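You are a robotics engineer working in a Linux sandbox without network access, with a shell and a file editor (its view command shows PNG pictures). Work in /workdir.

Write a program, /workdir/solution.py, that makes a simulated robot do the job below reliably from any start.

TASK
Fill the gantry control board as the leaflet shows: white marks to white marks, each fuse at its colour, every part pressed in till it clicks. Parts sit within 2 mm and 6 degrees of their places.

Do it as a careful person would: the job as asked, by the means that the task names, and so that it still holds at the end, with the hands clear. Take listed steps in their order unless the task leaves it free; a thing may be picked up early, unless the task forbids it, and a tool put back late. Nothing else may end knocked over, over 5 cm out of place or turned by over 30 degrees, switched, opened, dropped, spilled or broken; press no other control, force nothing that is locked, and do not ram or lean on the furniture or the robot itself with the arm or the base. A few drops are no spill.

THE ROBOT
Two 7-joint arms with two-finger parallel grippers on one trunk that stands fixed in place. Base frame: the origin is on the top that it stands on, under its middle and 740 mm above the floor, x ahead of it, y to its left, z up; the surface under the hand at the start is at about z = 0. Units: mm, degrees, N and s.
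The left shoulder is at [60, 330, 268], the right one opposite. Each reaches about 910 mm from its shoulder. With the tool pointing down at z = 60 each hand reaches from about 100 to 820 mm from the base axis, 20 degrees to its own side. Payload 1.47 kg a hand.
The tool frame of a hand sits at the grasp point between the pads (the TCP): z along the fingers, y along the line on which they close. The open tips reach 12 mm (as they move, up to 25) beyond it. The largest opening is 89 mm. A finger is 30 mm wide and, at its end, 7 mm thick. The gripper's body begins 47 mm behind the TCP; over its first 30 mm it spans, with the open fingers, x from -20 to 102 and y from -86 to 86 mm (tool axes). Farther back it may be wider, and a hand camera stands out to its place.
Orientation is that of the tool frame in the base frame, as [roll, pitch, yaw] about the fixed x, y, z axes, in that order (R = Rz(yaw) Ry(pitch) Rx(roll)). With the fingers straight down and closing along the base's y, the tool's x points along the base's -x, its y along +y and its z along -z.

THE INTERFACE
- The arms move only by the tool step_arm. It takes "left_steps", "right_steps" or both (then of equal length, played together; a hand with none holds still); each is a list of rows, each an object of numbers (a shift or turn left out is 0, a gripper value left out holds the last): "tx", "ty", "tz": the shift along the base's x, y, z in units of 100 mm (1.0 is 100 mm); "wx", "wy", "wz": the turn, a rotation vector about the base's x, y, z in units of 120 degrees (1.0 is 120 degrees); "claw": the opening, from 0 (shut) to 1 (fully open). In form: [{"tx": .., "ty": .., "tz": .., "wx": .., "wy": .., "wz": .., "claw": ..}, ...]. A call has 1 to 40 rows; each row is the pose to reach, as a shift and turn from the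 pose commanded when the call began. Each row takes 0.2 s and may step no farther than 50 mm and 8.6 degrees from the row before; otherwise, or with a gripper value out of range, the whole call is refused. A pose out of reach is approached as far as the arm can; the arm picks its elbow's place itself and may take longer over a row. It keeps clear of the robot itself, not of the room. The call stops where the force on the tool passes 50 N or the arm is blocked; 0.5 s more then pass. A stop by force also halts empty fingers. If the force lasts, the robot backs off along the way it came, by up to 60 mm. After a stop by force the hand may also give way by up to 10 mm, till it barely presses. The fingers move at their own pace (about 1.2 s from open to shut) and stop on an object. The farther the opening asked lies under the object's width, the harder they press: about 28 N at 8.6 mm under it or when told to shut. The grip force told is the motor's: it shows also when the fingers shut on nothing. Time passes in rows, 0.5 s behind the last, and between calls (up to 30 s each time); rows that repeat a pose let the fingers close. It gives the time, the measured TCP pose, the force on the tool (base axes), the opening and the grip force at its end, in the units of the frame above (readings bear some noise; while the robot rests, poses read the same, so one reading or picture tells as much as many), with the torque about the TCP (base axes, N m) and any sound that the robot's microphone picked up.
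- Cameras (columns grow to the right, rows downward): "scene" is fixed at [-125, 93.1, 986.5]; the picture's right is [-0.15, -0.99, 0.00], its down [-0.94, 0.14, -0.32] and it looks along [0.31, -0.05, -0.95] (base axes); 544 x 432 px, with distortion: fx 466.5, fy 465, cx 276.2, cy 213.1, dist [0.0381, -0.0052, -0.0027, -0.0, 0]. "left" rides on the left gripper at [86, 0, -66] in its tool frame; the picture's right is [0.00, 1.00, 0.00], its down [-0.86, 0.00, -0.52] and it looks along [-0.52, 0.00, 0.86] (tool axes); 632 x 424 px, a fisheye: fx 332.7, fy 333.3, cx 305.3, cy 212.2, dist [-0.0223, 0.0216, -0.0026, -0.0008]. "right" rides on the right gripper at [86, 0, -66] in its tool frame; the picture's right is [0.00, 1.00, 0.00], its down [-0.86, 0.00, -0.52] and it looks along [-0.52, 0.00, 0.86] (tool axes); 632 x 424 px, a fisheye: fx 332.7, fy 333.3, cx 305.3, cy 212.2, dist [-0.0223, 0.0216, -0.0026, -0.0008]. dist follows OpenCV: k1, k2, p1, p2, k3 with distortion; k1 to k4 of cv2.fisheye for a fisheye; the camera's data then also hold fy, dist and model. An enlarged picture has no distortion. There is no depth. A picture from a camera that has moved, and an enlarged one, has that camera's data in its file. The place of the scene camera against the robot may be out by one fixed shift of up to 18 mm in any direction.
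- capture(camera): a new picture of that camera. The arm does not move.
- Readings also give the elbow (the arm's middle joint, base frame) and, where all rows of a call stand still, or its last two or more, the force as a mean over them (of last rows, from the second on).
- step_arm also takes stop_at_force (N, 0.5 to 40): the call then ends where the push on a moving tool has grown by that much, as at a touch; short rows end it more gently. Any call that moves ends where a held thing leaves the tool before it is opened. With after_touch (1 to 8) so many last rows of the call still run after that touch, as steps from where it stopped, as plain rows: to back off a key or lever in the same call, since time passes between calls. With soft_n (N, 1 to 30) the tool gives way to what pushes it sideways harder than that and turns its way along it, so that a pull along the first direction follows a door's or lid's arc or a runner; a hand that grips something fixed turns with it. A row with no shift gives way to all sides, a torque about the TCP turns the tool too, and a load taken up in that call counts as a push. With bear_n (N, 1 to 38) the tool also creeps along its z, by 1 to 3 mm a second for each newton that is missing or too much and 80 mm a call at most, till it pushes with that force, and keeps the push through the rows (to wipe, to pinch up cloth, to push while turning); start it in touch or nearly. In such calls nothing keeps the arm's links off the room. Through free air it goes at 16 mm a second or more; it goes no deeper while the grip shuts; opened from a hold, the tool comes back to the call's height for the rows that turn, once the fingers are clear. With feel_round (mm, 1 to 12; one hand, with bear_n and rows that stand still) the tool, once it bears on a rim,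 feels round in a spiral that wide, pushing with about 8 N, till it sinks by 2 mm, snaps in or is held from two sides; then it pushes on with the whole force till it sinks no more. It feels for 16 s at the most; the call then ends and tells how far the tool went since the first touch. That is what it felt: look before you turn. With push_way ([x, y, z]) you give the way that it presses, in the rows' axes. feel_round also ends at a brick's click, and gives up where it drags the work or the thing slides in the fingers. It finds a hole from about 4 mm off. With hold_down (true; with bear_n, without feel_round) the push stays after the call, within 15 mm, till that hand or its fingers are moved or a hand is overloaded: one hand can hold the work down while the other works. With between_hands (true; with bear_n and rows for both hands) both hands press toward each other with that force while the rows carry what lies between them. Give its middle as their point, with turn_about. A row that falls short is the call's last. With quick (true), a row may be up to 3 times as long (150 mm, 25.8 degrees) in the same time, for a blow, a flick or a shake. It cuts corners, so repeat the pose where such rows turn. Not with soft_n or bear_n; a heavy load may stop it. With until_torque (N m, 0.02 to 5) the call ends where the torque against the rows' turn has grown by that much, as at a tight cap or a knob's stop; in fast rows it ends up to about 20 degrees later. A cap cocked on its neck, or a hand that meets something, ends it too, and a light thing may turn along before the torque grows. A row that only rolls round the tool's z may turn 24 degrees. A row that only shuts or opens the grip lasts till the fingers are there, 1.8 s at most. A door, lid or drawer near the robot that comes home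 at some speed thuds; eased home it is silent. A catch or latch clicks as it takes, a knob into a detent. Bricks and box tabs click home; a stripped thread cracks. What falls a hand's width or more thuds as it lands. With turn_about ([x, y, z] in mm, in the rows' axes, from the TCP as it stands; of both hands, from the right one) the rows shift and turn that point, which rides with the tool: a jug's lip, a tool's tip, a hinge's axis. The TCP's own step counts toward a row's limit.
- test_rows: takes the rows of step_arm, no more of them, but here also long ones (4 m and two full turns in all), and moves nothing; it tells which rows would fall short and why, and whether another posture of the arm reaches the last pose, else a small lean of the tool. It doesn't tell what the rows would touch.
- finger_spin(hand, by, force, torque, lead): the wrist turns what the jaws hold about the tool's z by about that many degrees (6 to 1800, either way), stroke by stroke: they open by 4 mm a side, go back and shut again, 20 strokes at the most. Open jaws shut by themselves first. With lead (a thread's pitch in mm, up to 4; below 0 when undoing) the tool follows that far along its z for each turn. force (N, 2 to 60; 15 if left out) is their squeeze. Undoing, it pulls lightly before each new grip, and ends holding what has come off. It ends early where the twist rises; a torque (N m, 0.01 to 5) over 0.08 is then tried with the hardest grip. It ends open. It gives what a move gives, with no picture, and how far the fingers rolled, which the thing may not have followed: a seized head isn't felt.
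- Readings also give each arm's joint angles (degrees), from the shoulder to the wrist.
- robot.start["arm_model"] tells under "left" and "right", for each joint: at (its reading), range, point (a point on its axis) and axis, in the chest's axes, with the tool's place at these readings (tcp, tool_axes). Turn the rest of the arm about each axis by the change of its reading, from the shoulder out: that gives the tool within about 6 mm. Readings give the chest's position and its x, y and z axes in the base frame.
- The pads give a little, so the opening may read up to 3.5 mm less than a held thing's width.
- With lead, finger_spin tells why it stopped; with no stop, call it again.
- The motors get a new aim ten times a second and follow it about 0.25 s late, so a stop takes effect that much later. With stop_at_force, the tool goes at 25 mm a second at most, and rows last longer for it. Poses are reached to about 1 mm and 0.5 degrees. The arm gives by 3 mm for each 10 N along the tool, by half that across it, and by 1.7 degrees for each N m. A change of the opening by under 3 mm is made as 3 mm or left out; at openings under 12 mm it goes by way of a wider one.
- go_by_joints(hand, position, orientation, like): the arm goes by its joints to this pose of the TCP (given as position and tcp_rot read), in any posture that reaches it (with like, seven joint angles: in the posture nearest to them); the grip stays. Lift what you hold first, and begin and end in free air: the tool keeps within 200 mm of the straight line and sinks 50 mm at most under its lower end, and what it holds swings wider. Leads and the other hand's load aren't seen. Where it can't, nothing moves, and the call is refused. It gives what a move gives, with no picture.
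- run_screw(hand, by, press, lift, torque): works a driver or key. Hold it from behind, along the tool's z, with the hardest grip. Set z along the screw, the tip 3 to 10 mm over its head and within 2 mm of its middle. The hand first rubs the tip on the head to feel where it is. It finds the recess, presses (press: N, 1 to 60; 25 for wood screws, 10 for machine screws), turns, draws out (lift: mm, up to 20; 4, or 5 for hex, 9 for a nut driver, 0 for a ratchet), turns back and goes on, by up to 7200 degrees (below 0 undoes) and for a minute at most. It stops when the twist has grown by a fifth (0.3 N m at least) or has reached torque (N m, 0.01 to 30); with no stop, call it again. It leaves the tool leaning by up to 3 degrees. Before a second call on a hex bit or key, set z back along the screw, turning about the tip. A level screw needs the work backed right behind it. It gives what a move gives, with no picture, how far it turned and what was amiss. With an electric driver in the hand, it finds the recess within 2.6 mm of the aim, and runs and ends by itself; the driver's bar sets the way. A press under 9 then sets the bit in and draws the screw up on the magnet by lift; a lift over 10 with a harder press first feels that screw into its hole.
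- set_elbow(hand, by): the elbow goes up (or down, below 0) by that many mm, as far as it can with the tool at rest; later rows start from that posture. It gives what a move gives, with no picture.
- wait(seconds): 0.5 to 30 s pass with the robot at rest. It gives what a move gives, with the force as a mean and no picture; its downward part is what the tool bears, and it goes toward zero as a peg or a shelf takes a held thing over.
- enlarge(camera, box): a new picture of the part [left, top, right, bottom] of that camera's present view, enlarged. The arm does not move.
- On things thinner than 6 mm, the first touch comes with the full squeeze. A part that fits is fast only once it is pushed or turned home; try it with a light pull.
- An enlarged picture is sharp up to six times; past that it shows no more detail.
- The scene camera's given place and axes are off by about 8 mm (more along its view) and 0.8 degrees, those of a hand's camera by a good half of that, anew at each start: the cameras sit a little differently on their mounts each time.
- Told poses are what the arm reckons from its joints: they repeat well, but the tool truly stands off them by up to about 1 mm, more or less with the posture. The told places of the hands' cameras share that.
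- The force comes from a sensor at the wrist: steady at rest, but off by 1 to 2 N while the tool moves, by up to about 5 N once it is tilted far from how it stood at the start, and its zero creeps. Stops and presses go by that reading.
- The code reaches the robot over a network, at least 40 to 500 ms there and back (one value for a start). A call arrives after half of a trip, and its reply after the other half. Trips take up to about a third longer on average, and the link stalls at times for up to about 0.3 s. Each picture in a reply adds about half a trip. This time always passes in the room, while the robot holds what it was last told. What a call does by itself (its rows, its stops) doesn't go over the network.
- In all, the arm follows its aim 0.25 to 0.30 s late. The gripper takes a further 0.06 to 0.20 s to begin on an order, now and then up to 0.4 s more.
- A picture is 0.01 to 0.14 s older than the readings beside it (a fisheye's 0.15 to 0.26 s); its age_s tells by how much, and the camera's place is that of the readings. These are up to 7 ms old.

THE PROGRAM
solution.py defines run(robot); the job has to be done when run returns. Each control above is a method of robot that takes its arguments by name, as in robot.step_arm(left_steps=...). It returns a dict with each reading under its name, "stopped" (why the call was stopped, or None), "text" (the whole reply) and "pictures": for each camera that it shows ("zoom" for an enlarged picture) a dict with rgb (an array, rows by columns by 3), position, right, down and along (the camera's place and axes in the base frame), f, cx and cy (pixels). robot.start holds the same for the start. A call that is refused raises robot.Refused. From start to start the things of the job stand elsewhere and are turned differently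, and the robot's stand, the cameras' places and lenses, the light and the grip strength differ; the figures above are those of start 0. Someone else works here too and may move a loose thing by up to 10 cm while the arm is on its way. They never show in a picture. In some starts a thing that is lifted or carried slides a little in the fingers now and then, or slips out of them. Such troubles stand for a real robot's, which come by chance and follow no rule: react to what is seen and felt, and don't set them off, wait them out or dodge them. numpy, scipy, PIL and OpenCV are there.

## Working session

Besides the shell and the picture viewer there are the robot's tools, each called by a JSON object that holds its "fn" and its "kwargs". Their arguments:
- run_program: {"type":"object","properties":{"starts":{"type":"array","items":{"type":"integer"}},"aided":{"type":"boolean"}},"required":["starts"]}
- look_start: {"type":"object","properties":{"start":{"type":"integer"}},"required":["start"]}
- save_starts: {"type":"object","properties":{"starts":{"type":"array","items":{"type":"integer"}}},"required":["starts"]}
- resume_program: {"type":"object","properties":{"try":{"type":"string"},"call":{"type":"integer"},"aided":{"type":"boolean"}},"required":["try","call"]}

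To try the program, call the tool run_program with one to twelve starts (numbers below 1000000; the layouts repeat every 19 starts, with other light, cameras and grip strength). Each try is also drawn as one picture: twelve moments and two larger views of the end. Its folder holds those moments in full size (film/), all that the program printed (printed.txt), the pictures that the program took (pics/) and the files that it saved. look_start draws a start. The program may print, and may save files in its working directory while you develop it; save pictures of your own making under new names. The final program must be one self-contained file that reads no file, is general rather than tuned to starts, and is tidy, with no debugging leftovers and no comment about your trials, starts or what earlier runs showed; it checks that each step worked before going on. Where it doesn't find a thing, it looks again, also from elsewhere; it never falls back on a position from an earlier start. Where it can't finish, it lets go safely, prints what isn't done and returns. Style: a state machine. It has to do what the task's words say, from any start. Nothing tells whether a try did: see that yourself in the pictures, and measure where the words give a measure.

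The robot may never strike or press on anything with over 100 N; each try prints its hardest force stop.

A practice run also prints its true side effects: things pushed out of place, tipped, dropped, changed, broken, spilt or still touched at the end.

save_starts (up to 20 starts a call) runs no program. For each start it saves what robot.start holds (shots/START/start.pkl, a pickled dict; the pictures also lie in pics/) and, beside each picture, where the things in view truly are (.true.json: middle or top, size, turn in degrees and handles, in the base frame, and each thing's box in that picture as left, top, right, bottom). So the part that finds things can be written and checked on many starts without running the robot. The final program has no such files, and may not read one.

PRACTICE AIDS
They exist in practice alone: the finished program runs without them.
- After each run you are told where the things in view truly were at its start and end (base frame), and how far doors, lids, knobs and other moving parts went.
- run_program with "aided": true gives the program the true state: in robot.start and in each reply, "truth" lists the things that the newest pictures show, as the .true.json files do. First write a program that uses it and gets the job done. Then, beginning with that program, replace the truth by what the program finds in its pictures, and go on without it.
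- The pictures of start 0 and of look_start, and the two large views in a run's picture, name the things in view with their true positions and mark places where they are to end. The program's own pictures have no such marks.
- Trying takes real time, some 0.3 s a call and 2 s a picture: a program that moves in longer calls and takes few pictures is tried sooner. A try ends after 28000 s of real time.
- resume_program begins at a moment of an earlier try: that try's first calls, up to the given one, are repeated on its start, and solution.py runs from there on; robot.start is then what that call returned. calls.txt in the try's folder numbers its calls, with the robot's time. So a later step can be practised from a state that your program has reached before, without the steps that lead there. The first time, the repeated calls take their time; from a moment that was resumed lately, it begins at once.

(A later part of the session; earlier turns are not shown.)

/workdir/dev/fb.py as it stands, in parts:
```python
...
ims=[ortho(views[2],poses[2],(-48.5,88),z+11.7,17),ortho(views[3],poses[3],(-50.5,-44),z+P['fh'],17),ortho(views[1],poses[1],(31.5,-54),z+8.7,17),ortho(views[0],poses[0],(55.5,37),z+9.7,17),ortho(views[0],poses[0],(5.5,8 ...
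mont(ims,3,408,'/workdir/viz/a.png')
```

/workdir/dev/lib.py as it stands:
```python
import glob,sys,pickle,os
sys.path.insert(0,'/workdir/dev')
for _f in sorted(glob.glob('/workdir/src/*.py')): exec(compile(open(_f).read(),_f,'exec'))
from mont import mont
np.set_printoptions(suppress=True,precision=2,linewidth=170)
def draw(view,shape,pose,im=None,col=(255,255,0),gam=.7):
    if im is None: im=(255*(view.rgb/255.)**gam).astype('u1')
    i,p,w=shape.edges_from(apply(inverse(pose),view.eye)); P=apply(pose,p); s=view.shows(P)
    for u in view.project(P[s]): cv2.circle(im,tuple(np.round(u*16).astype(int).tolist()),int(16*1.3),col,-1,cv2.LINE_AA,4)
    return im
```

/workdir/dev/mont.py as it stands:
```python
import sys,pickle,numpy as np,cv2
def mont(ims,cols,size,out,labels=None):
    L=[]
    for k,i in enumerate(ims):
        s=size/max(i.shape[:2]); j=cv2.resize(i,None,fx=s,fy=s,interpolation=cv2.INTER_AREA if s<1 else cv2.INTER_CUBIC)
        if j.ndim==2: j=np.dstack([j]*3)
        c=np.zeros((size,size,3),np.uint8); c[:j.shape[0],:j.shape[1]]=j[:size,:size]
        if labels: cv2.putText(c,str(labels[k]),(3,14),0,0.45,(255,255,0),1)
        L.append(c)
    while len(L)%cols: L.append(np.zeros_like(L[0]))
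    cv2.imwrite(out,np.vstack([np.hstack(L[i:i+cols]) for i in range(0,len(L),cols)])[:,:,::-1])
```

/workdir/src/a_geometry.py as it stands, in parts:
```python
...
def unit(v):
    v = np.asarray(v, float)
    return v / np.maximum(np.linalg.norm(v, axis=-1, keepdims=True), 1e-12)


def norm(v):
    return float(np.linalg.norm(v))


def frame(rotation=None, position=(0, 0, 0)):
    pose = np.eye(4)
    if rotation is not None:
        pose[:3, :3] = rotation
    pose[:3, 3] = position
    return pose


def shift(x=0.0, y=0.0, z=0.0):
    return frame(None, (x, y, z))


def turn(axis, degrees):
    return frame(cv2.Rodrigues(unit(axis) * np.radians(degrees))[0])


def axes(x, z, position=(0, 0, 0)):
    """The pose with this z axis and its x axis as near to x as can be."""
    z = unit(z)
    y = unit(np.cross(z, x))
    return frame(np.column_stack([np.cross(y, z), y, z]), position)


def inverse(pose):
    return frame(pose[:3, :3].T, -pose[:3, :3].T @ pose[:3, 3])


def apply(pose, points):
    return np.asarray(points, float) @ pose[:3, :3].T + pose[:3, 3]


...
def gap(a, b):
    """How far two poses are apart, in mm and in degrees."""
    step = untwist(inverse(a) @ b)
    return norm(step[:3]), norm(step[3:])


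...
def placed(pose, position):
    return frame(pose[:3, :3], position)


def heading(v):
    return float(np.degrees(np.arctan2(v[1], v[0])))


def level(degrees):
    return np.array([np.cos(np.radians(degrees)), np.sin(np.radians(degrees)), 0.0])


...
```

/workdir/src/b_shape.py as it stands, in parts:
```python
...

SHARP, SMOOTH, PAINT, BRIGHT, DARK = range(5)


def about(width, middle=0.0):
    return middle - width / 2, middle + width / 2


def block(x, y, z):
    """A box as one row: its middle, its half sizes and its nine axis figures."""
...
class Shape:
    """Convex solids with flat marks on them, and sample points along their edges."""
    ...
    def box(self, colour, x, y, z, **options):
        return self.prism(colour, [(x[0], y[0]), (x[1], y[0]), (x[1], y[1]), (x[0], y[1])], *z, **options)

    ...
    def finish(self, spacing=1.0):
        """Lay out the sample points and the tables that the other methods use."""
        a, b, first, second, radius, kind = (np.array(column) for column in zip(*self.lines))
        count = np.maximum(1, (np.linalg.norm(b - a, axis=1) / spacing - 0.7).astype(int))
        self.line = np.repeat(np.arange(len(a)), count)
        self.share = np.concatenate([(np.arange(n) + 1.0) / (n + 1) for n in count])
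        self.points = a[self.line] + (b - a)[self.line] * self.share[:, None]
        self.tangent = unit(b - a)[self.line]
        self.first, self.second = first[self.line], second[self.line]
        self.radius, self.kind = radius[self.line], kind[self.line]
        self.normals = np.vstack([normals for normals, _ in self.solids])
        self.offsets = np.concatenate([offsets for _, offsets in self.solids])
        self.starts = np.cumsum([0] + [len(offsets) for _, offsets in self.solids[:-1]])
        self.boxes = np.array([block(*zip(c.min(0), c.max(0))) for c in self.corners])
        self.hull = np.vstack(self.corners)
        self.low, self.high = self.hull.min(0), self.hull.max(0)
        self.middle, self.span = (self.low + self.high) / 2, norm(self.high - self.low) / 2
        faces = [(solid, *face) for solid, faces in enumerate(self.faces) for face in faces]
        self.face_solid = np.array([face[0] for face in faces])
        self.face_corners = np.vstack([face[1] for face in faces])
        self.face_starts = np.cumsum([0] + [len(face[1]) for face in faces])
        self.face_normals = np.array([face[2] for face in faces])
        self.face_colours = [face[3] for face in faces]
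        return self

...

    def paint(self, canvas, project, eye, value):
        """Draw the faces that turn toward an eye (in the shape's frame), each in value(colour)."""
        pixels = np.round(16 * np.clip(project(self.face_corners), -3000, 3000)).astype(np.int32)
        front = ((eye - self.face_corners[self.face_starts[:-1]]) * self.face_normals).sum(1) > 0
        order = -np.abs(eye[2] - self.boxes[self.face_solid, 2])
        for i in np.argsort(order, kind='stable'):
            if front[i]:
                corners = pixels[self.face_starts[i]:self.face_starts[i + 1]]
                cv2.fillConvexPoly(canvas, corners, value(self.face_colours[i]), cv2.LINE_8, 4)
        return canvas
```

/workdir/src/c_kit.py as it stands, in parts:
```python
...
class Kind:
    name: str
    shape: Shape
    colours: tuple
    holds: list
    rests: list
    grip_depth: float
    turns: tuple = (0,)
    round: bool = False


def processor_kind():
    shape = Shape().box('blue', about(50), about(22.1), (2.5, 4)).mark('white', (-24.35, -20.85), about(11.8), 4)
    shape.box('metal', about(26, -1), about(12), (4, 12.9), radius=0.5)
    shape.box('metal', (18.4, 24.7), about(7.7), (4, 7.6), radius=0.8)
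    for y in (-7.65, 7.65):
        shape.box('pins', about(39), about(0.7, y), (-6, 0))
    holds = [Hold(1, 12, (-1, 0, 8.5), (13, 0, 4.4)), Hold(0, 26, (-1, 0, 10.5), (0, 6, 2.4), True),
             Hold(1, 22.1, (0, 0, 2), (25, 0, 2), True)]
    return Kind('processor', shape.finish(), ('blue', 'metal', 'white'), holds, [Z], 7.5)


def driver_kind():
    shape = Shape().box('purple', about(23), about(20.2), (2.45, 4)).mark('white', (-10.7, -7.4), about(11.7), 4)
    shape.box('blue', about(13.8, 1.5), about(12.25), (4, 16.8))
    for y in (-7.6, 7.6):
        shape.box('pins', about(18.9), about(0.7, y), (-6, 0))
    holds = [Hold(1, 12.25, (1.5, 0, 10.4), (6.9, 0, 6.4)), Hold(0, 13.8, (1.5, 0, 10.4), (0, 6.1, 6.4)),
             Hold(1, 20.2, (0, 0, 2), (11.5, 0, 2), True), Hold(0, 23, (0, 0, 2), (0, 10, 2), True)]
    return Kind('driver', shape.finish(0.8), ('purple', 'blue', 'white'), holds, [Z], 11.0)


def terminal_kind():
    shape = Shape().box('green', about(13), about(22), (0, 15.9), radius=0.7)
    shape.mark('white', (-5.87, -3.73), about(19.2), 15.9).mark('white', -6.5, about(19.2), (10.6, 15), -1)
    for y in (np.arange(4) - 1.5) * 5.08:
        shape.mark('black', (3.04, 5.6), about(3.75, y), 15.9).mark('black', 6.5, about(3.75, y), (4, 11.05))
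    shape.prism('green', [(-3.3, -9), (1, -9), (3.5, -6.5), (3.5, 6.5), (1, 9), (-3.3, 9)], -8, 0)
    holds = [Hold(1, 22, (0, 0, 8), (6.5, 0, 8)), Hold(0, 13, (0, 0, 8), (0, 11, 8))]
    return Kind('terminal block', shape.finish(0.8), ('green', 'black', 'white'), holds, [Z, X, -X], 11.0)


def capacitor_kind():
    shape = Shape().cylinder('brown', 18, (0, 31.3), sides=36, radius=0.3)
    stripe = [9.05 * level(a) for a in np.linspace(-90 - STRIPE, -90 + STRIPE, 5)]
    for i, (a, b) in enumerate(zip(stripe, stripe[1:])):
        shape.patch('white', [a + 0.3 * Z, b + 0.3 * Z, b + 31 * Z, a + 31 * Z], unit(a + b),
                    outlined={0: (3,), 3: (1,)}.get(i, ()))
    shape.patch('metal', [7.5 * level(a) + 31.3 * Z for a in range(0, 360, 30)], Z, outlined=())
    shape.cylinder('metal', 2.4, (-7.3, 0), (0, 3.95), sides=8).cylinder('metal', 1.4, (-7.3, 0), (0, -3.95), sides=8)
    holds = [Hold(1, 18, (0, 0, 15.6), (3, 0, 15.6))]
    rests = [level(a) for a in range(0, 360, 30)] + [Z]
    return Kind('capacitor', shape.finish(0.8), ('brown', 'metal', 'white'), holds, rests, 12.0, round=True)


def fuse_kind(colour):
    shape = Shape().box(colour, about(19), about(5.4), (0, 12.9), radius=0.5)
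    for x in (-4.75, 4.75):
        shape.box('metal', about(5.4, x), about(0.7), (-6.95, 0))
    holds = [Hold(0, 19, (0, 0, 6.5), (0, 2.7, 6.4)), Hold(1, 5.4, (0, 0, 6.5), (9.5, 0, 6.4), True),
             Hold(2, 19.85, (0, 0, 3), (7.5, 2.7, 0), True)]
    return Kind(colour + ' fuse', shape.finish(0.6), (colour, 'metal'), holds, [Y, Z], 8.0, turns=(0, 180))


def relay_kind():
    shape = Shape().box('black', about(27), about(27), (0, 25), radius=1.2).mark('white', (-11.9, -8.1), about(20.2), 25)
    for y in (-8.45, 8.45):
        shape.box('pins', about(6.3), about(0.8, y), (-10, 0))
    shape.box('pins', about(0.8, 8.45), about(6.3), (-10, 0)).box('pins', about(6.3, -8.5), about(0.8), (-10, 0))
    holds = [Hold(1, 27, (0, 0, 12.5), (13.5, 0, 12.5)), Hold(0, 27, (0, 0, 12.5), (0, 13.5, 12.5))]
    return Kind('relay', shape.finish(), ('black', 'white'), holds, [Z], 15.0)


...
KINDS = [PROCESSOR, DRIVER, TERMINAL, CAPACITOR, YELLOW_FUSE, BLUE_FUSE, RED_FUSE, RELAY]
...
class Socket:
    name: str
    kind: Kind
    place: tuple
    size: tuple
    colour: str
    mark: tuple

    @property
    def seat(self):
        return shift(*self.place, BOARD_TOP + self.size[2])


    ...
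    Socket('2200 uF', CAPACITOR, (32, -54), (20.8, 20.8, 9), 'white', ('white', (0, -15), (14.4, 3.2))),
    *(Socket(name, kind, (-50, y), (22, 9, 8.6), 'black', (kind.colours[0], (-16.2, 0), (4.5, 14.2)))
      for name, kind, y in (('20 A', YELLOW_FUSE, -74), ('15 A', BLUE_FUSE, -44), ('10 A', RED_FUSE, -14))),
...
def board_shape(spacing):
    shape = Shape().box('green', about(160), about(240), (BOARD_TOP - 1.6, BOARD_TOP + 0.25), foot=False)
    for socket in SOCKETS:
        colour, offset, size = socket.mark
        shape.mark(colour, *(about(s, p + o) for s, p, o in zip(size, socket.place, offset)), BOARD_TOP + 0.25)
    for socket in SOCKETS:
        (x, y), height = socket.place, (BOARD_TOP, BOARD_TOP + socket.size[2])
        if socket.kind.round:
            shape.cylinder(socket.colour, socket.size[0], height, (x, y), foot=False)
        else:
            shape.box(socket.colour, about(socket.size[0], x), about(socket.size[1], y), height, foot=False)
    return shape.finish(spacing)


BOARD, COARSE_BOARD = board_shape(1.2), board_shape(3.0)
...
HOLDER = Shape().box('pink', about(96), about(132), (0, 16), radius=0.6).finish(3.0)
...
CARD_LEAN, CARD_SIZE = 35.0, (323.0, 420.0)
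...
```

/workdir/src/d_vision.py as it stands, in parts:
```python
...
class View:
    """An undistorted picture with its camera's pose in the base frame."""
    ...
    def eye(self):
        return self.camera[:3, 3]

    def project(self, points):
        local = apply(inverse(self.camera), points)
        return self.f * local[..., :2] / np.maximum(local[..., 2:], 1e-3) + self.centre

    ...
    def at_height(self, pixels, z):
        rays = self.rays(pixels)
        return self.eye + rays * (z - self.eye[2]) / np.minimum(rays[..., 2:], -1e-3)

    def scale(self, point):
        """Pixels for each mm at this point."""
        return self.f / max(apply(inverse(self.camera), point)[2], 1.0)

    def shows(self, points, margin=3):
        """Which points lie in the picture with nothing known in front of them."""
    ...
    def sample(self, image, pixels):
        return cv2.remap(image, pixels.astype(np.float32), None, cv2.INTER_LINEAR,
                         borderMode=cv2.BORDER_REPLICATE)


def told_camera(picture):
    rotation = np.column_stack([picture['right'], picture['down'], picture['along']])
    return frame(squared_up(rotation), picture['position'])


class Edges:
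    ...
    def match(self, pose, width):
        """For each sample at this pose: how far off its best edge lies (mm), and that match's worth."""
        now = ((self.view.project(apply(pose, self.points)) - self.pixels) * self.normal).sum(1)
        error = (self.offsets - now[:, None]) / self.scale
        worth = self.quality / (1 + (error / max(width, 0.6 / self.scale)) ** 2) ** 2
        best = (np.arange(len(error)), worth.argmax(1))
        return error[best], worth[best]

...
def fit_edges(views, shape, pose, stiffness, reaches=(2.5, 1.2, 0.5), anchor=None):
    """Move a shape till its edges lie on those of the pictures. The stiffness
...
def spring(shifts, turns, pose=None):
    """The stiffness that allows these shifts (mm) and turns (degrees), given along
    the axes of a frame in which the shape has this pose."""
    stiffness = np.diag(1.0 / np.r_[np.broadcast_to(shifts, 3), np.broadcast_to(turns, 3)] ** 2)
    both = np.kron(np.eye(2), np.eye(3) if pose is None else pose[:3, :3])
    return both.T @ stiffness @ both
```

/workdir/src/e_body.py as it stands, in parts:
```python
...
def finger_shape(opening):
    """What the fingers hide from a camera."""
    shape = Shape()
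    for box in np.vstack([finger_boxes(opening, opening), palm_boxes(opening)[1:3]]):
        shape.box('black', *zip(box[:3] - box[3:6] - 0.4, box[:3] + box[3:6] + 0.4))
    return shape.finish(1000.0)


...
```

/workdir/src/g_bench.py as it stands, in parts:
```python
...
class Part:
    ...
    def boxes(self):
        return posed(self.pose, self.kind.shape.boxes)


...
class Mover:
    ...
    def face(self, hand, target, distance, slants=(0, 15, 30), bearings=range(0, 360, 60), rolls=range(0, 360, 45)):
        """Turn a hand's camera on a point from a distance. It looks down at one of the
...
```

{"fn": "run_program", "kwargs": {"starts": [2,6,8,11,15,18], "aided": true}}

```text
start 2: the program ran to its end; ended at 45 s after 40 calls; force stops 0; side effects: none; picture: runs/013_start2/film.png
truly, at the start (base frame, mm): purple stepper driver middle [358.0, 300.0, 12.0], turned -124.0 degrees; green terminal block middle [140.0, -220.0, 12.0], turned 13.0 degrees; purple stepper driver middle [228.0, 242.0, 12.0], turned 150.0 degrees; green terminal block middle [404.0, -42.0, 12.0], turned 135.0 degrees; purple stepper driver middle [164.0, 160.0, 12.0], turned 71.0 degrees; green terminal block middle [411.0, 86.0, 12.0], turned -14.0 degrees; red fuse middle [230.0, -127.0, 3.0], turned -50.0 degrees; blue fuse middle [364.0, -93.0, 6.0], turned 90.0 degrees; yellow fuse middle [466.0, -204.0, 3.0], turned 54.0 degrees; black relay middle [311.0, 236.0, 18.0], turned -142.0 degrees; black relay middle [297.0, 292.0, 18.0], turned -50.0 degrees; blue processor module middle [337.0, 373.0, 10.0], turned -17.0 degrees; brown capacitor middle [456.0, -259.0, 9.0], turned 26.0 degrees; control board leaflet middle [576.0, 56.0, 133.0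], turned -91.0 degrees; pink parts holder middle [335.0, -195.0, 8.0], turned -90.0 degrees; white puzzle piece middle [380.0, -368.0, 16.0], turned 96.0 degrees
truly, at the end (base frame, mm): purple stepper driver middle [358.0, 300.0, 12.0], turned -124.0 degrees; green terminal block middle [140.0, -220.0, 12.0], turned 13.0 degrees; purple stepper driver middle [228.0, 242.0, 12.0], turned 150.0 degrees; green terminal block middle [404.0, -42.0, 12.0], turned 135.0 degrees; purple stepper driver middle [164.0, 160.0, 12.0], turned 71.0 degrees; green terminal block middle [411.0, 86.0, 12.0], turned -14.0 degrees; red fuse middle [230.0, -127.0, 3.0], turned -50.0 degrees; blue fuse middle [364.0, -93.0, 6.0], turned 90.0 degrees; yellow fuse middle [466.0, -204.0, 3.0], turned 54.0 degrees; black relay middle [311.0, 236.0, 18.0], turned -142.0 degrees; black relay middle [297.0, 292.0, 18.0], turned -50.0 degrees; blue processor module middle [337.0, 373.0, 10.0], turned -17.0 degrees; brown capacitor middle [456.0, -259.0, 9.0], turned 26.0 degrees; dark output flange middle [302.0, 550.0, 26.0], turned -80.0 degrees; teal lobed disc middle [196.0, 496.0, 5.0], turned -58.0 degrees; green puzzle piece middle [245.0, -368.0, 16.0], turned -8.0 degrees
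time 44.5 32.65389704704285 1.556955615

start 6: the program ran to its end; ended at 51 s after 41 calls; force stops 0; side effects: none; picture: runs/013_start6/film.png
truly, at the start (base frame, mm): purple stepper driver middle [276.0, 260.0, 12.0], turned 58.0 degrees; green terminal block middle [176.0, -150.0, 12.0], turned 30.0 degrees; purple stepper driver middle [377.0, 206.0, 12.0], turned -88.0 degrees; green terminal block middle [132.0, -108.0, 12.0], turned 116.0 degrees; purple stepper driver middle [302.0, 203.0, 12.0], turned 92.0 degrees; green terminal block middle [324.0, -305.0, 12.0], turned 42.0 degrees; red fuse middle [387.0, -124.0, 12.0], turned -158.0 degrees; blue fuse middle [413.0, -202.0, 3.0], turned 91.0 degrees; yellow fuse middle [412.0, -168.0, 3.0], turned -63.0 degrees; black relay middle [155.0, 27.0, 18.0], turned -21.0 degrees; black relay middle [198.0, -81.0, 18.0], turned 177.0 degrees; blue processor module middle [541.0, 209.0, 10.0], turned 106.0 degrees; brown capacitor middle [419.0, -38.0, 9.0], turned -120.0 degrees; control board leaflet middle [550.0, -50.0, 133.0], turned -93.0 degrees; pink parts holder middle [333.0, -192.0, 8.0], turned -91.0 degrees; white puzzle piece middle [380.0, -368.0, 16.0], turned 96.0 degrees
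truly, at the end (base frame, mm): purple stepper driver middle [276.0, 260.0, 12.0], turned 58.0 degrees; green terminal block middle [176.0, -150.0, 12.0], turned 30.0 degrees; purple stepper driver middle [377.0, 206.0, 12.0], turned -88.0 degrees; green terminal block middle [132.0, -108.0, 12.0], turned 116.0 degrees; purple stepper driver middle [302.0, 203.0, 12.0], turned 92.0 degrees; green terminal block middle [324.0, -305.0, 12.0], turned 42.0 degrees; red fuse middle [387.0, -124.0, 12.0], turned -158.0 degrees; blue fuse middle [413.0, -202.0, 3.0], turned 91.0 degrees; yellow fuse middle [412.0, -168.0, 3.0], turned -63.0 degrees; black relay middle [155.0, 27.0, 18.0], turned -21.0 degrees; black relay middle [198.0, -81.0, 18.0], turned 177.0 degrees; blue processor module middle [541.0, 209.0, 10.0], turned 106.0 degrees; brown capacitor middle [419.0, -38.0, 9.0], turned -120.0 degrees; dark output flange middle [302.0, 550.0, 26.0], turned -80.0 degrees; teal lobed disc middle [196.0, 496.0, 5.0], turned -58.0 degrees; green puzzle piece middle [245.0, -368.0, 16.0], turned -8.0 degrees
time 51.1 38.479501247406006 1.631290918

start 8: the program ran to its end; ended at 46 s after 41 calls; force stops 0; side effects: none; picture: runs/013_start8/film.png
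truly, at the start (base frame, mm): purple stepper driver middle [334.0, 371.0, 12.0], turned 17.0 degrees; green terminal block middle [560.0, -120.0, 12.0], turned -26.0 degrees; purple stepper driver middle [183.0, 269.0, 12.0], turned -90.0 degrees; green terminal block middle [240.0, 47.0, 12.0], turned -63.0 degrees; purple stepper driver middle [245.0, 354.0, 12.0], turned 112.0 degrees; green terminal block middle [466.0, 145.0, 12.0], turned 179.0 degrees; red fuse middle [401.0, 76.0, 15.0], turned 108.0 degrees; blue fuse middle [338.0, 61.0, 8.0], turned 90.0 degrees; yellow fuse middle [461.0, 87.0, 3.0], turned 17.0 degrees; black relay middle [319.0, 431.0, 18.0], turned 30.0 degrees; black relay middle [150.0, 402.0, 18.0], turned -94.0 degrees; blue processor module middle [434.0, 384.0, 10.0], turned -53.0 degrees; brown capacitor middle [202.0, -56.0, 9.0], turned 170.0 degrees; control board leaflet middle [607.0, 128.0, 133.0], turned -89.0 degrees; pink parts holder middle [385.0, -45.0, 8.0], turned -90.0 degrees; dark output flange middle [352.0, 700.0, 26.0], turned -80.0 degrees
truly, at the end (base frame, mm): purple stepper driver middle [334.0, 371.0, 12.0], turned 17.0 degrees; green terminal block middle [560.0, -120.0, 12.0], turned -26.0 degrees; purple stepper driver middle [183.0, 269.0, 12.0], turned -90.0 degrees; green terminal block middle [240.0, 47.0, 12.0], turned -63.0 degrees; purple stepper driver middle [245.0, 354.0, 12.0], turned 112.0 degrees; green terminal block middle [466.0, 145.0, 12.0], turned 179.0 degrees; red fuse middle [401.0, 76.0, 15.0], turned 108.0 degrees; blue fuse middle [338.0, 61.0, 8.0], turned 90.0 degrees; yellow fuse middle [461.0, 87.0, 3.0], turned 17.0 degrees; black relay middle [319.0, 431.0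, 18.0], turned 30.0 degrees; black relay middle [150.0, 402.0, 18.0], turned -94.0 degrees; blue processor module middle [434.0, 384.0, 10.0], turned -53.0 degrees; brown capacitor middle [202.0, -56.0, 9.0], turned 170.0 degrees; green puzzle piece middle [295.0, -218.0, 16.0], turned -8.0 degrees; red puzzle piece middle [280.0, -330.0, 16.0], turned 10.0 degrees; dark output flange middle [352.0, 700.0, 26.0], turned -80.0 degrees
time 45.8 36.85760807991028 1.538044491

start 11: the program ran to its end; ended at 53 s after 39 calls; force stops 0; side effects: none; picture: runs/013_start11/film.png
truly, at the start (base frame, mm): purple stepper driver middle [354.0, 202.0, 12.0], turned -26.0 degrees; green terminal block middle [474.0, -51.0, 12.0], turned -173.0 degrees; purple stepper driver middle [503.0, 283.0, 12.0], turned -67.0 degrees; green terminal block middle [491.0, -273.0, 12.0], turned 93.0 degrees; purple stepper driver middle [247.0, -29.0, 12.0], turned -146.0 degrees; green terminal block middle [396.0, -304.0, 12.0], turned 160.0 degrees; red fuse middle [480.0, -141.0, 3.0], turned -176.0 degrees; blue fuse middle [545.0, -214.0, 3.0], turned 23.0 degrees; yellow fuse middle [375.0, -194.0, 19.0], turned -88.0 degrees; black relay middle [179.0, 64.0, 18.0], turned 93.0 degrees; black relay middle [113.0, 258.0, 18.0], turned -75.0 degrees; blue processor module middle [223.0, 299.0, 10.0], turned 61.0 degrees; brown capacitor middle [233.0, 1.0, 9.0], turned 60.0 degrees; white puzzle piece middle [430.0, -368.0, 16.0], turned 96.0 degrees; pink parts holder middle [399.0, -185.0, 8.0], turned -88.0 degrees; pink puzzle piece middle [390.0, -475.0, 16.0], turned 176.0 degrees
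truly, at the end (base frame, mm): purple stepper driver middle [354.0, 202.0, 12.0], turned -26.0 degrees; green terminal block middle [474.0, -51.0, 12.0], turned -173.0 degrees; purple stepper driver middle [503.0, 283.0, 12.0], turned -67.0 degrees; green terminal block middle [491.0, -273.0, 12.0], turned 93.0 degrees; purple stepper driver middle [247.0, -29.0, 12.0], turned -146.0 degrees; green terminal block middle [396.0, -304.0, 12.0], turned 160.0 degrees; red fuse middle [480.0, -141.0, 3.0], turned -176.0 degrees; blue fuse middle [545.0, -214.0, 3.0], turned 23.0 degrees; yellow fuse middle [375.0, -194.0, 19.0], turned -88.0 degrees; black relay middle [179.0, 64.0, 18.0], turned 93.0 degrees; black relay middle [113.0, 258.0, 18.0], turned -75.0 degrees; blue processor module middle [223.0, 299.0, 10.0], turned 61.0 degrees; brown capacitor middle [233.0, 1.0, 9.0], turned 60.0 degrees; dark output flange middle [352.0, 550.0, 26.0], turned -80.0 degrees; teal lobed disc middle [246.0, 496.0, 5.0], turned -58.0 degrees; bronze bush middle [169.0, 452.0, 5.0], turned -90.0 degrees
time 52.7 34.05381536483765 1.544084656

start 15: the program ran to its end; ended at 53 s after 39 calls; force stops 0; side effects: none; picture: runs/013_start15/film.png
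truly, at the start (base frame, mm): purple stepper driver middle [374.0, 273.0, 12.0], turned -66.0 degrees; green terminal block middle [170.0, -125.0, 12.0], turned -2.0 degrees; purple stepper driver middle [394.0, 204.0, 12.0], turned -146.0 degrees; green terminal block middle [440.0, -168.0, 12.0], turned -65.0 degrees; purple stepper driver middle [420.0, -102.0, 12.0], turned 179.0 degrees; green terminal block middle [181.0, -62.0, 7.0], turned 78.0 degrees; red fuse middle [246.0, -121.0, 3.0], turned 126.0 degrees; blue fuse middle [178.0, -307.0, 3.0], turned -52.0 degrees; yellow fuse middle [160.0, -170.0, 3.0], turned -160.0 degrees; black relay middle [127.0, 92.0, 18.0], turned 164.0 degrees; black relay middle [237.0, 321.0, 18.0], turned 163.0 degrees; blue processor module middle [441.0, 43.0, 10.0], turned -45.0 degrees; brown capacitor middle [402.0, -298.0, 9.0], turned 85.0 degrees; white puzzle piece middle [380.0, -368.0, 16.0], turned 96.0 degrees; pink parts holder middle [335.0, -195.0, 8.0], turned -90.0 degrees; pink puzzle piece middle [340.0, -475.0, 16.0], turned 176.0 degrees
truly, at the end (base frame, mm): purple stepper driver middle [374.0, 273.0, 12.0], turned -66.0 degrees; green terminal block middle [170.0, -125.0, 12.0], turned -2.0 degrees; purple stepper driver middle [394.0, 204.0, 12.0], turned -146.0 degrees; green terminal block middle [440.0, -168.0, 12.0], turned -65.0 degrees; purple stepper driver middle [420.0, -102.0, 12.0], turned 179.0 degrees; green terminal block middle [181.0, -62.0, 7.0], turned 78.0 degrees; red fuse middle [246.0, -121.0, 3.0], turned 126.0 degrees; blue fuse middle [178.0, -307.0, 3.0], turned -52.0 degrees; yellow fuse middle [160.0, -170.0, 3.0], turned -160.0 degrees; black relay middle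 [127.0, 92.0, 18.0], turned 164.0 degrees; black relay middle [237.0, 321.0, 18.0], turned 163.0 degrees; blue processor module middle [441.0, 43.0, 10.0], turned -45.0 degrees; brown capacitor middle [402.0, -298.0, 9.0], turned 85.0 degrees; dark output flange middle [302.0, 550.0, 26.0], turned -80.0 degrees; teal lobed disc middle [196.0, 496.0, 5.0], turned -58.0 degrees; green puzzle piece middle [245.0, -368.0, 16.0], turned -8.0 degrees
time 52.5 38.85868787765503 1.573995666

start 18: the program ran to its end; ended at 44 s after 41 calls; force stops 0; side effects: none; picture: runs/013_start18/film.png
truly, at the start (base frame, mm): purple stepper driver middle [178.0, 349.0, 12.0], turned -52.0 degrees; green terminal block middle [187.0, -49.0, 12.0], turned -104.0 degrees; purple stepper driver middle [409.0, 443.0, 12.0], turned 10.0 degrees; green terminal block middle [172.0, 81.0, 12.0], turned 130.0 degrees; purple stepper driver middle [204.0, 167.0, 12.0], turned 4.0 degrees; green terminal block middle [464.0, -120.0, 12.0], turned -53.0 degrees; red fuse middle [216.0, 9.0, 3.0], turned 142.0 degrees; blue fuse middle [330.0, -31.0, 9.0], turned -32.0 degrees; yellow fuse middle [314.0, -110.0, 3.0], turned 143.0 degrees; black relay middle [229.0, 318.0, 18.0], turned -4.0 degrees; black relay middle [340.0, 401.0, 18.0], turned -38.0 degrees; blue processor module middle [153.0, 426.0, 10.0], turned -107.0 degrees; brown capacitor middle [491.0, 78.0, 9.0], turned 56.0 degrees; control board leaflet middle [604.0, 89.0, 133.0], turned -90.0 degrees; dark output flange middle [352.0, 650.0, 26.0], turned -80.0 degrees; pink parts holder middle [385.0, -95.0, 8.0], turned -90.0 degrees
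truly, at the end (base frame, mm): purple stepper driver middle [178.0, 349.0, 12.0], turned -52.0 degrees; green terminal block middle [187.0, -49.0, 12.0], turned -104.0 degrees; purple stepper driver middle [409.0, 443.0, 12.0], turned 10.0 degrees; green terminal block middle [172.0, 81.0, 12.0], turned 130.0 degrees; purple stepper driver middle [204.0, 167.0, 12.0], turned 4.0 degrees; green terminal block middle [464.0, -120.0, 12.0], turned -53.0 degrees; red fuse middle [216.0, 9.0, 3.0], turned 142.0 degrees; blue fuse middle [330.0, -31.0, 9.0], turned -32.0 degrees; yellow fuse middle [314.0, -110.0, 3.0], turned 143.0 degrees; black relay middle [229.0, 318.0, 18.0], turned -4.0 degrees; black relay middle [340.0, 401.0, 18.0], turned -38.0 degrees; blue processor module middle [153.0, 426.0, 10.0], turned -107.0 degrees; brown capacitor middle [491.0, 78.0, 9.0], turned 56.0 degrees; green puzzle piece middle [295.0, -268.0, 16.0], turned -8.0 degrees; dark output flange middle [352.0, 650.0, 26.0], turned -80.0 degrees; teal lobed disc middle [246.0, 596.0, 5.0], turned -58.0 degrees
time 43.9 35.290385246276855 1.59711602
```

```bash
cd /workdir; cat >> dev/lib.py <<'E'
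import json,time
def truth(s):
    th={}
    for c in ['scene','left','right']:
        for t in json.load(open(f'/workdir/shots/{s%19}/pics/000_{c}.true.json'))['things']: th[(t['name'],tuple(t['centre']))]=t
    return list(th.values())
def kind_of(name):
    return next((k for k in KINDS if k.name in name),None)
def true_parts(s): return [(kind_of(t['name']),t) for t in truth(s) if kind_of(t['name'])]
def load(run):
    return pickle.load(open(glob.glob(f'/workdir/runs/{run}*/log.pkl')[0] if not os.path.isdir(f'/workdir/runs/{run}') else f'/workdir/runs/{run}/log.pkl','rb'))
def tool_of(l,h=None):
    h=h or l['hand']; r=l['reading']; return frame(Rotation.from_euler('xyz',r[h+'_tcp_rot'],degrees=True).as_matrix(),r[h+'_position'])
SURVEYS={13:'010_start13',12:'010_start12',**{s:f'013_start{s}' for s in (2,6,8,11,15,18)}}
E
python - <<'E'
import sys; sys.path.insert(0,'/workdir/dev')
from lib import *
ims=[]
for s,r in SURVEYS.items():
    L=load(r); V=[View(l['picture'],told_camera(l['picture'])) for l in L]
    for k,t in sorted(true_parts(s),key=lambda a:KINDS.index(a[0])):
        c=np.array(t['centre']); v=min(V,key=lambda v:norm(v.project(c)-v.size/2)); u=v.project(c)
        ims.append(cv2.getRectSubPix(v.rgb,(100,100),tuple(u.tolist())))
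    print(s,len(ims))
mont(ims,12,150,'/workdir/viz/a.png')
E
```

```text
13 13
12 26
2 39
6 52
8 65
11 78
15 91
18 104
```

View /workdir/viz/a.png

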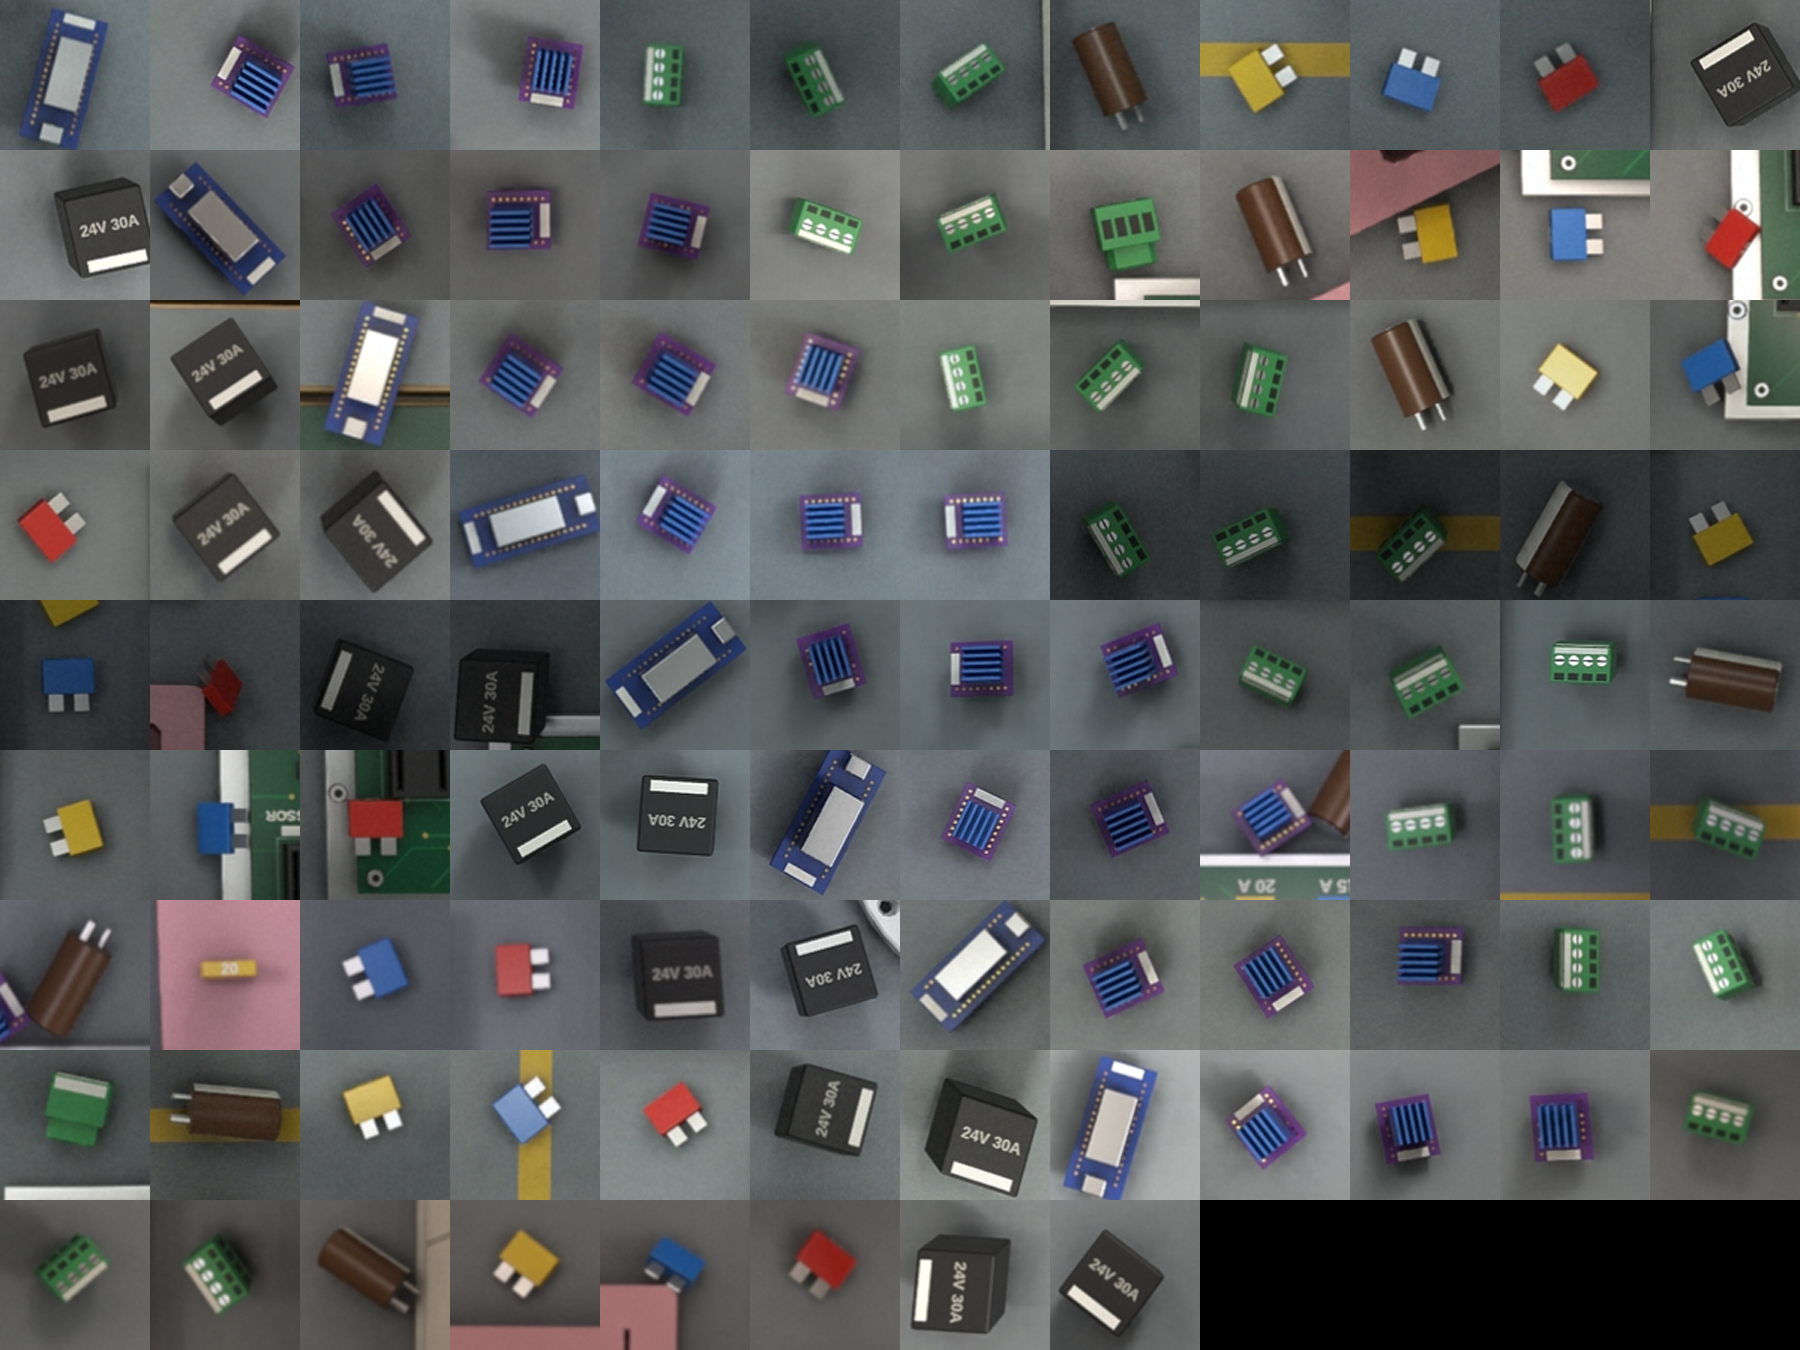

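```bash
cd /workdir; python - <<'E'
p='src/b_shape.py'; s=open(p).read()
a=s.index("    def paint(")
s=s[:a]+'''    def paint(self, canvas, pixels, eye, values):
        """Draw the faces that turn toward an eye (in the shape's frame), given their corners' pixels."""
        pixels = np.round(16 * np.clip(pixels, -3000, 3000)).astype(np.int32)
        front = ((eye - self.face_corners[self.face_starts[:-1]]) * self.face_normals).sum(1) > 0
        order = np.argsort(-np.abs(eye[2] - self.boxes[self.face_solid, 2]), kind='stable')
        for i in order[front[order]]:
            cv2.fillConvexPoly(canvas, pixels[self.face_starts[i]:self.face_starts[i + 1]], values[i], cv2.LINE_8, 4)
        return canvas
'''
s=s.replace("""        self.face_colours = [face[3] for face in faces]
""","""        self.face_colours = np.array([PALETTE[face[3]] for face in faces], float)
""")
s=s.replace("""SHARP, SMOOTH, PAINT, BRIGHT, DARK = range(5)
""","""SHARP, SMOOTH, PAINT, BRIGHT, DARK = range(5)

# Colours as they show beside a table top of even grey.
PALETTE = {'table': (120, 120, 120), 'white': (215, 210, 195), 'metal': (180, 176, 168), 'pins': (120, 112, 90),
           'black': (50, 50, 48), 'navy': (45, 58, 125), 'fins': (38, 64, 118), 'purple': (88, 45, 115),
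           'green': (55, 135, 70), 'laminate': (35, 95, 55), 'brown': (105, 64, 38), 'pink': (210, 135, 150),
           'yellow': (205, 170, 45), 'blue': (50, 100, 185), 'red': (190, 45, 42)}
""")
open(p,'w').write(s)
p='src/c_kit.py'; s=open(p).read()
s=s.replace("Shape().box('blue', about(50)","Shape().box('navy', about(50)").replace("shape.box('blue', about(13.8","shape.box('fins', about(13.8")
s=s.replace("Shape().box('green', about(160)","Shape().box('laminate', about(160)")
s=s.replace("('blue', 'metal', 'white')","'navy'").replace("('purple', 'blue', 'white')","'purple'").replace("('green', 'black', 'white')","'green'").replace("('brown', 'metal', 'white')","'brown'").replace("(colour, 'metal')","colour").replace("('black', 'white')","'black'")
s=s.replace("    colours: tuple\n","    colour: str\n").replace("kind.colours[0]","kind.colour")
s=s.replace("holds, [Y, Z], 8.0","holds, [Y], 8.0").replace("rests = [level(a) for a in range(0, 360, 30)] + [Z]","rests = [level(a) for a in range(0, 360, 45)]")
open(p,'w').write(s)
E
cat > src/h_finding.py <<'E'


# ---------------------------------------------------------- finding things

TONE_AXES = np.array([[0.4, 0.4, 0.4], [0.707, -0.707, 0], [0.408, 0.408, -0.816]], np.float32)


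def tones(rgb):
    """Brightness and two colour figures, to which exposure and colour cast only add constants."""
    return np.log(np.asarray(rgb, np.float32) + 10) @ TONE_AXES.T


def tone_of(colour):
    return tones(PALETTE[colour]) - tones(PALETTE['table'])


def shrunk(view, point, half, pixel):
    """The tones of a square round a point, in pixels of this many mm and half of them each way."""
    step = view.scale(point) * pixel
    grid = view.project(point) + step * np.stack(np.meshgrid(*2 * [np.arange(-half, half + 1)]), -1)
    soft = cv2.GaussianBlur(view.rgb, (0, 0), 0.45 * step) if step > 1.5 else view.rgb
    return tones(view.sample(soft, grid))


def table_tone(image):
    """The commonest dull tone of a picture."""
    flat = image.reshape(-1, 3)
    return np.median(flat[np.argsort(np.linalg.norm(flat[:, 1:], axis=1))[:max(len(flat) // 2, 1)]], axis=0)


def likeness(view, shape, poses, slack, detail=16):
    """Compare a view with drawings of a shape at poses that share its middle, each shifted by up to slack
    mm. Gives each pose's best correlation and the pixel where its middle then shows."""
    middle, pixel = apply(poses[0], shape.middle), shape.span / detail
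    half, reach, step = detail + 3, int(np.ceil(slack / pixel)), view.scale(middle) * pixel
    size, centre = 2 * half + 1, view.project(middle)
    image = shrunk(view, middle, half + reach, pixel)
    rim = np.vstack([image[0], image[-1], image[:, 0], image[:, -1]])
    table = table_tone(rim)
    ground = np.r_[np.median(rim, axis=0) - table, 0].astype(np.float32)
    colours = tones(shape.face_colours) - tones(PALETTE['table'])
    drawings, masks = [], []
    for pose in poses:
        shade = 0.35 * (np.maximum(shape.face_normals @ pose[2, :3], 0) - 1)
        values = np.c_[colours[:, 0] + shade, colours[:, 1:], np.ones(len(shade))].tolist()
        pixels = 2 * ((view.project(apply(pose, shape.face_corners)) - centre) / step + half) + 0.5
        canvas = shape.paint(np.tile(ground, (2 * size, 2 * size, 1)), pixels, apply(inverse(pose), view.eye), values)
        canvas = cv2.resize(canvas, (size, size), interpolation=cv2.INTER_AREA)
        drawings.append(canvas[..., :3].reshape(-1, 3))
        masks.append(np.minimum(cv2.blur(canvas[..., 3], (7, 7)) * 3, 1).ravel())
    drawings, masks = np.array(drawings), np.array(masks)
    masks /= masks.sum(1, keepdims=True)
    drawings -= (drawings * masks[..., None]).sum(1, keepdims=True)
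    weighted = drawings * masks[..., None]
    windows = np.lib.stride_tricks.sliding_window_view(image - table, (size, size), (0, 1)).reshape(-1, 3, size * size)
    agreement = windows.reshape(len(windows), -1) @ weighted.transpose(0, 2, 1).reshape(len(poses), -1).T
    spread = (windows ** 2).sum(1) @ masks.T - ((windows @ masks.T) ** 2).sum(1)
    scores = agreement / np.sqrt((np.maximum(spread, 0) + 0.004) * (drawings * weighted).sum((1, 2)))
    rows, columns = np.divmod(scores.argmax(0), 2 * reach + 1)
    return scores.max(0), centre + step * (np.c_[columns, rows] - reach)


def about_middle(shape, rotation, middle):
    """The pose with this rotation that puts a shape's middle at a point."""
    return placed(rotation, middle) @ frame(None, -shape.middle)


def tipped(up):
    """A rotation that turns this direction of a shape upward."""
    return inverse(axes(X if abs(up[0]) < 0.9 else -Z, up))


def best_matches(view, shape, rotations, middle, slack, count, detail=16):
    """The poses at this height that look most like what a view shows near a point."""
    scores, pixels = likeness(view, shape, [about_middle(shape, r, middle) for r in rotations], slack, detail)
    chosen = []
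    for i in np.argsort(-scores):
        if len(chosen) < count and all(gap(rotations[i], rotations[j])[1] > 25 for j in chosen):
            chosen.append(i)
    return [(scores[i], about_middle(shape, rotations[i], view.at_height(pixels[i], middle[2]))) for i in chosen]


def blobs(view, colour, size, least=0.12):
    """The pixels where a view shows a spot of this colour, about this many mm wide."""
    zoom = 5.0 / size / view.scale(view.at_height(view.size / 2, 0))
    image = tones(cv2.resize(view.rgb, None, fx=min(zoom * 2, 1), fy=min(zoom * 2, 1), interpolation=cv2.INTER_AREA))
    width, wanted = 5.0 * min(zoom * 2, 1) / zoom, tone_of(colour)
    if colour == 'black':
        strength = -image[..., 0] - 2 * np.maximum(np.linalg.norm((image - table_tone(image))[..., 1:], axis=2) - 0.15, 0)
    else:
        chroma, way = (image - table_tone(image))[..., 1:], unit(wanted[1:])
        strength = np.clip(chroma @ way - 1.2 * np.abs(chroma @ (-way[1], way[0])), 0, 0.6 * norm(wanted[1:]))
        strength /= 0.6 * norm(wanted[1:])
    strength = strength.astype(np.float32)
    spot = cv2.GaussianBlur(strength, (0, 0), 0.3 * width) - cv2.GaussianBlur(strength, (0, 0), 0.9 * width)
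    rows, columns = np.nonzero((spot == cv2.dilate(spot, np.ones((int(width) | 1,) * 2))) & (spot > least))
    order = np.argsort(-spot[rows, columns])
    return (np.c_[columns, rows][order] + 0.5) * view.size[0] / image.shape[1] - 0.5


def on_level(pose):
    """The stiffness for a thing that may only slide and turn on what it stands on."""
    return spring((6, 6, 0.3), (0.3, 0.3, 8), pose)


def find_flat(views, shape, colour, size):
    """The pose of a large thing that lies flat on the table, or None."""
    rotations, matches = [turn(Z, a) for a in range(0, 360, 6)], []
    for view in views:
        for pixel in blobs(view, colour, size)[:2]:
            middle = view.at_height(pixel, shape.middle[2])
            matches += [(*match, view) for match in best_matches(view, shape, rotations, middle, 0.35 * size, 1, 26)]
    fits = []
    for score, pose, view in sorted(matches, key=lambda match: -match[0])[:4]:
        fit = fit_edges([view], shape, pose, on_level(pose), (8, 4, 2, 1))
        fits.append((fit.support * min(fit.count / 0.35 / len(shape.points), 1) * score, fit.pose))
    worth, pose = max(fits, key=lambda fit: fit[0], default=(0, None))
    return pose if worth > 0.2 else None


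def find_leaflet(views):
    """The pose of the leaflet, from the long step in brightness along its lower edge; or None."""
    cell, xs, ys = 3.0, np.arange(300, 760, 3.0), np.arange(-520, 720, 3.0)
    grid = np.stack(np.meshgrid(xs, ys, [0.0], indexing='ij'), -1).reshape(-1, 3)
    total, count = np.zeros((len(xs), len(ys)), np.float32), np.zeros((len(xs), len(ys)), np.float32)
    for view in views:
        image = tones(view.sample(view.smooth, view.project(grid).reshape(len(xs), len(ys), 2)))
        paper = image[..., 0] + 2 * image[..., 2] - 3 * np.maximum(np.linalg.norm((image - table_tone(image))[..., 1:], axis=2) - 0.25, 0)
        seen = cv2.erode(view.shows(grid).reshape(total.shape).astype(np.uint8), np.ones((9, 3)))
        ahead = np.minimum(np.roll(paper, -1, 0), np.roll(paper, -3, 0))
        total += seen * np.clip(ahead - np.maximum(np.roll(paper, 1, 0), np.roll(paper, 3, 0)), 0, 0.3) / 0.3
        count += seen
    step, best = total / np.maximum(count, 1), (0.4, None)
    for yaw in np.arange(-30, 30.1, 1.0):
        kernel = np.zeros((101, 161), np.float32)
        for along in np.arange(-CARD_SIZE[1] / 2 - 24, CARD_SIZE[1] / 2 + 25, cell):
            row, column = np.round(along / cell * level(yaw + 90)[:2]).astype(int) + (50, 80)
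            kernel[row, column] += cell / CARD_SIZE[1] * (1 if abs(along) <= CARD_SIZE[1] / 2 else -1)
        score = cv2.filter2D(step, -1, kernel, borderType=cv2.BORDER_CONSTANT)
        row, column = np.unravel_index(score.argmax(), score.shape)
        if score[row, column] > best[0]:
            best = score[row, column], shift(xs[row], ys[column]) @ turn(Z, yaw)
    return best[1]
E
cat > dev/t_flat.py <<'E'
from lib import *
def views_of(run,corr=None):
    return [View(l['picture'],told_camera(l['picture'])@(corr[l['hand']] if corr else np.eye(4)),[(finger_shape(l['reading'][l['hand']+'_gripper_width']),tool_of(l))]) for l in load(run)]
if __name__=='__main__':
  for s,r in SURVEYS.items():
    V=views_of(r); t=time.time(); d=lambda p:None if p is None else np.r_[p[:3,3],heading(p[:3,0])].round(1)
    b=find_flat(V,COARSE_BOARD,'laminate',170); t1=time.time(); h=find_flat(V,HOLDER,'pink',110); t2=time.time(); l=find_leaflet(V)
    T={t['name'][:4]:(t['centre'],t['yaw']) for t in truth(s)}
    print(s,d(b),d(h),T.get('pink'),d(l),T.get('cont'),round(t1-t,1),round(t2-t1,1),round(time.time()-t2,1))
E
cd dev; python t_flat.py
```

```text
13 None [ 331.3 -195.7   -1.5   -0.1] ([335.0, -195.0, 8.0], -90.0) [300. 434.   0.   0.] ([562.0, 52.0, 133.0], -90.0) 0.4 0.4 0.4
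12 [246.1 189.   -1.8  -0.5] [178.8 -40.1   0.1  25.4] ([175.0, -41.0, 8.0], -65.0) [ 654. -184.    0.    0.] ([504.0, 207.0, 133.0], -88.0) 0.3 0.3 0.4
2 [294.8  33.9  -1.3  -0.3] [ 333.4 -200.2    0.    -0.1] ([335.0, -195.0, 8.0], -90.0) [ 300. -208.    0.    0.] ([576.0, 56.0, 133.0], -91.0) 0.3 0.3 0.4
6 None [ 335.9 -205.3    0.    -0.9] ([333.0, -192.0, 8.0], -91.0) [300. 419.   0.   0.] ([550.0, -50.0, 133.0], -93.0) 0.3 0.3 0.4
8 [347.3 194.5  -3.9  -0.1] [386.1 -45.   -0.1   0.1] ([385.0, -45.0, 8.0], -90.0) [510. 131.   0.   0.] ([607.0, 128.0, 133.0], -89.0) 0.5 0.4 0.4
11 None [ 400.8 -185.3    0.     1.9] ([390.0, -475.0, 16.0], 176.0) [300. 389.   0.   0.] None 0.3 0.2 0.4
15 [289.6  40.8  -1.    0.2] [ 335.  -190.4   -1.7    0.1] ([340.0, -475.0, 16.0], 176.0) [300. 425.   0.   0.] None 0.3 0.3 0.4
18 [340.7 137.7  -1.6   0.6] [381.3 -97.   -1.1  -0.3] ([385.0, -95.0, 8.0], -90.0) [504.  89.   0.   0.] ([604.0, 89.0, 133.0], -90.0) 0.3 0.3 0.4
```

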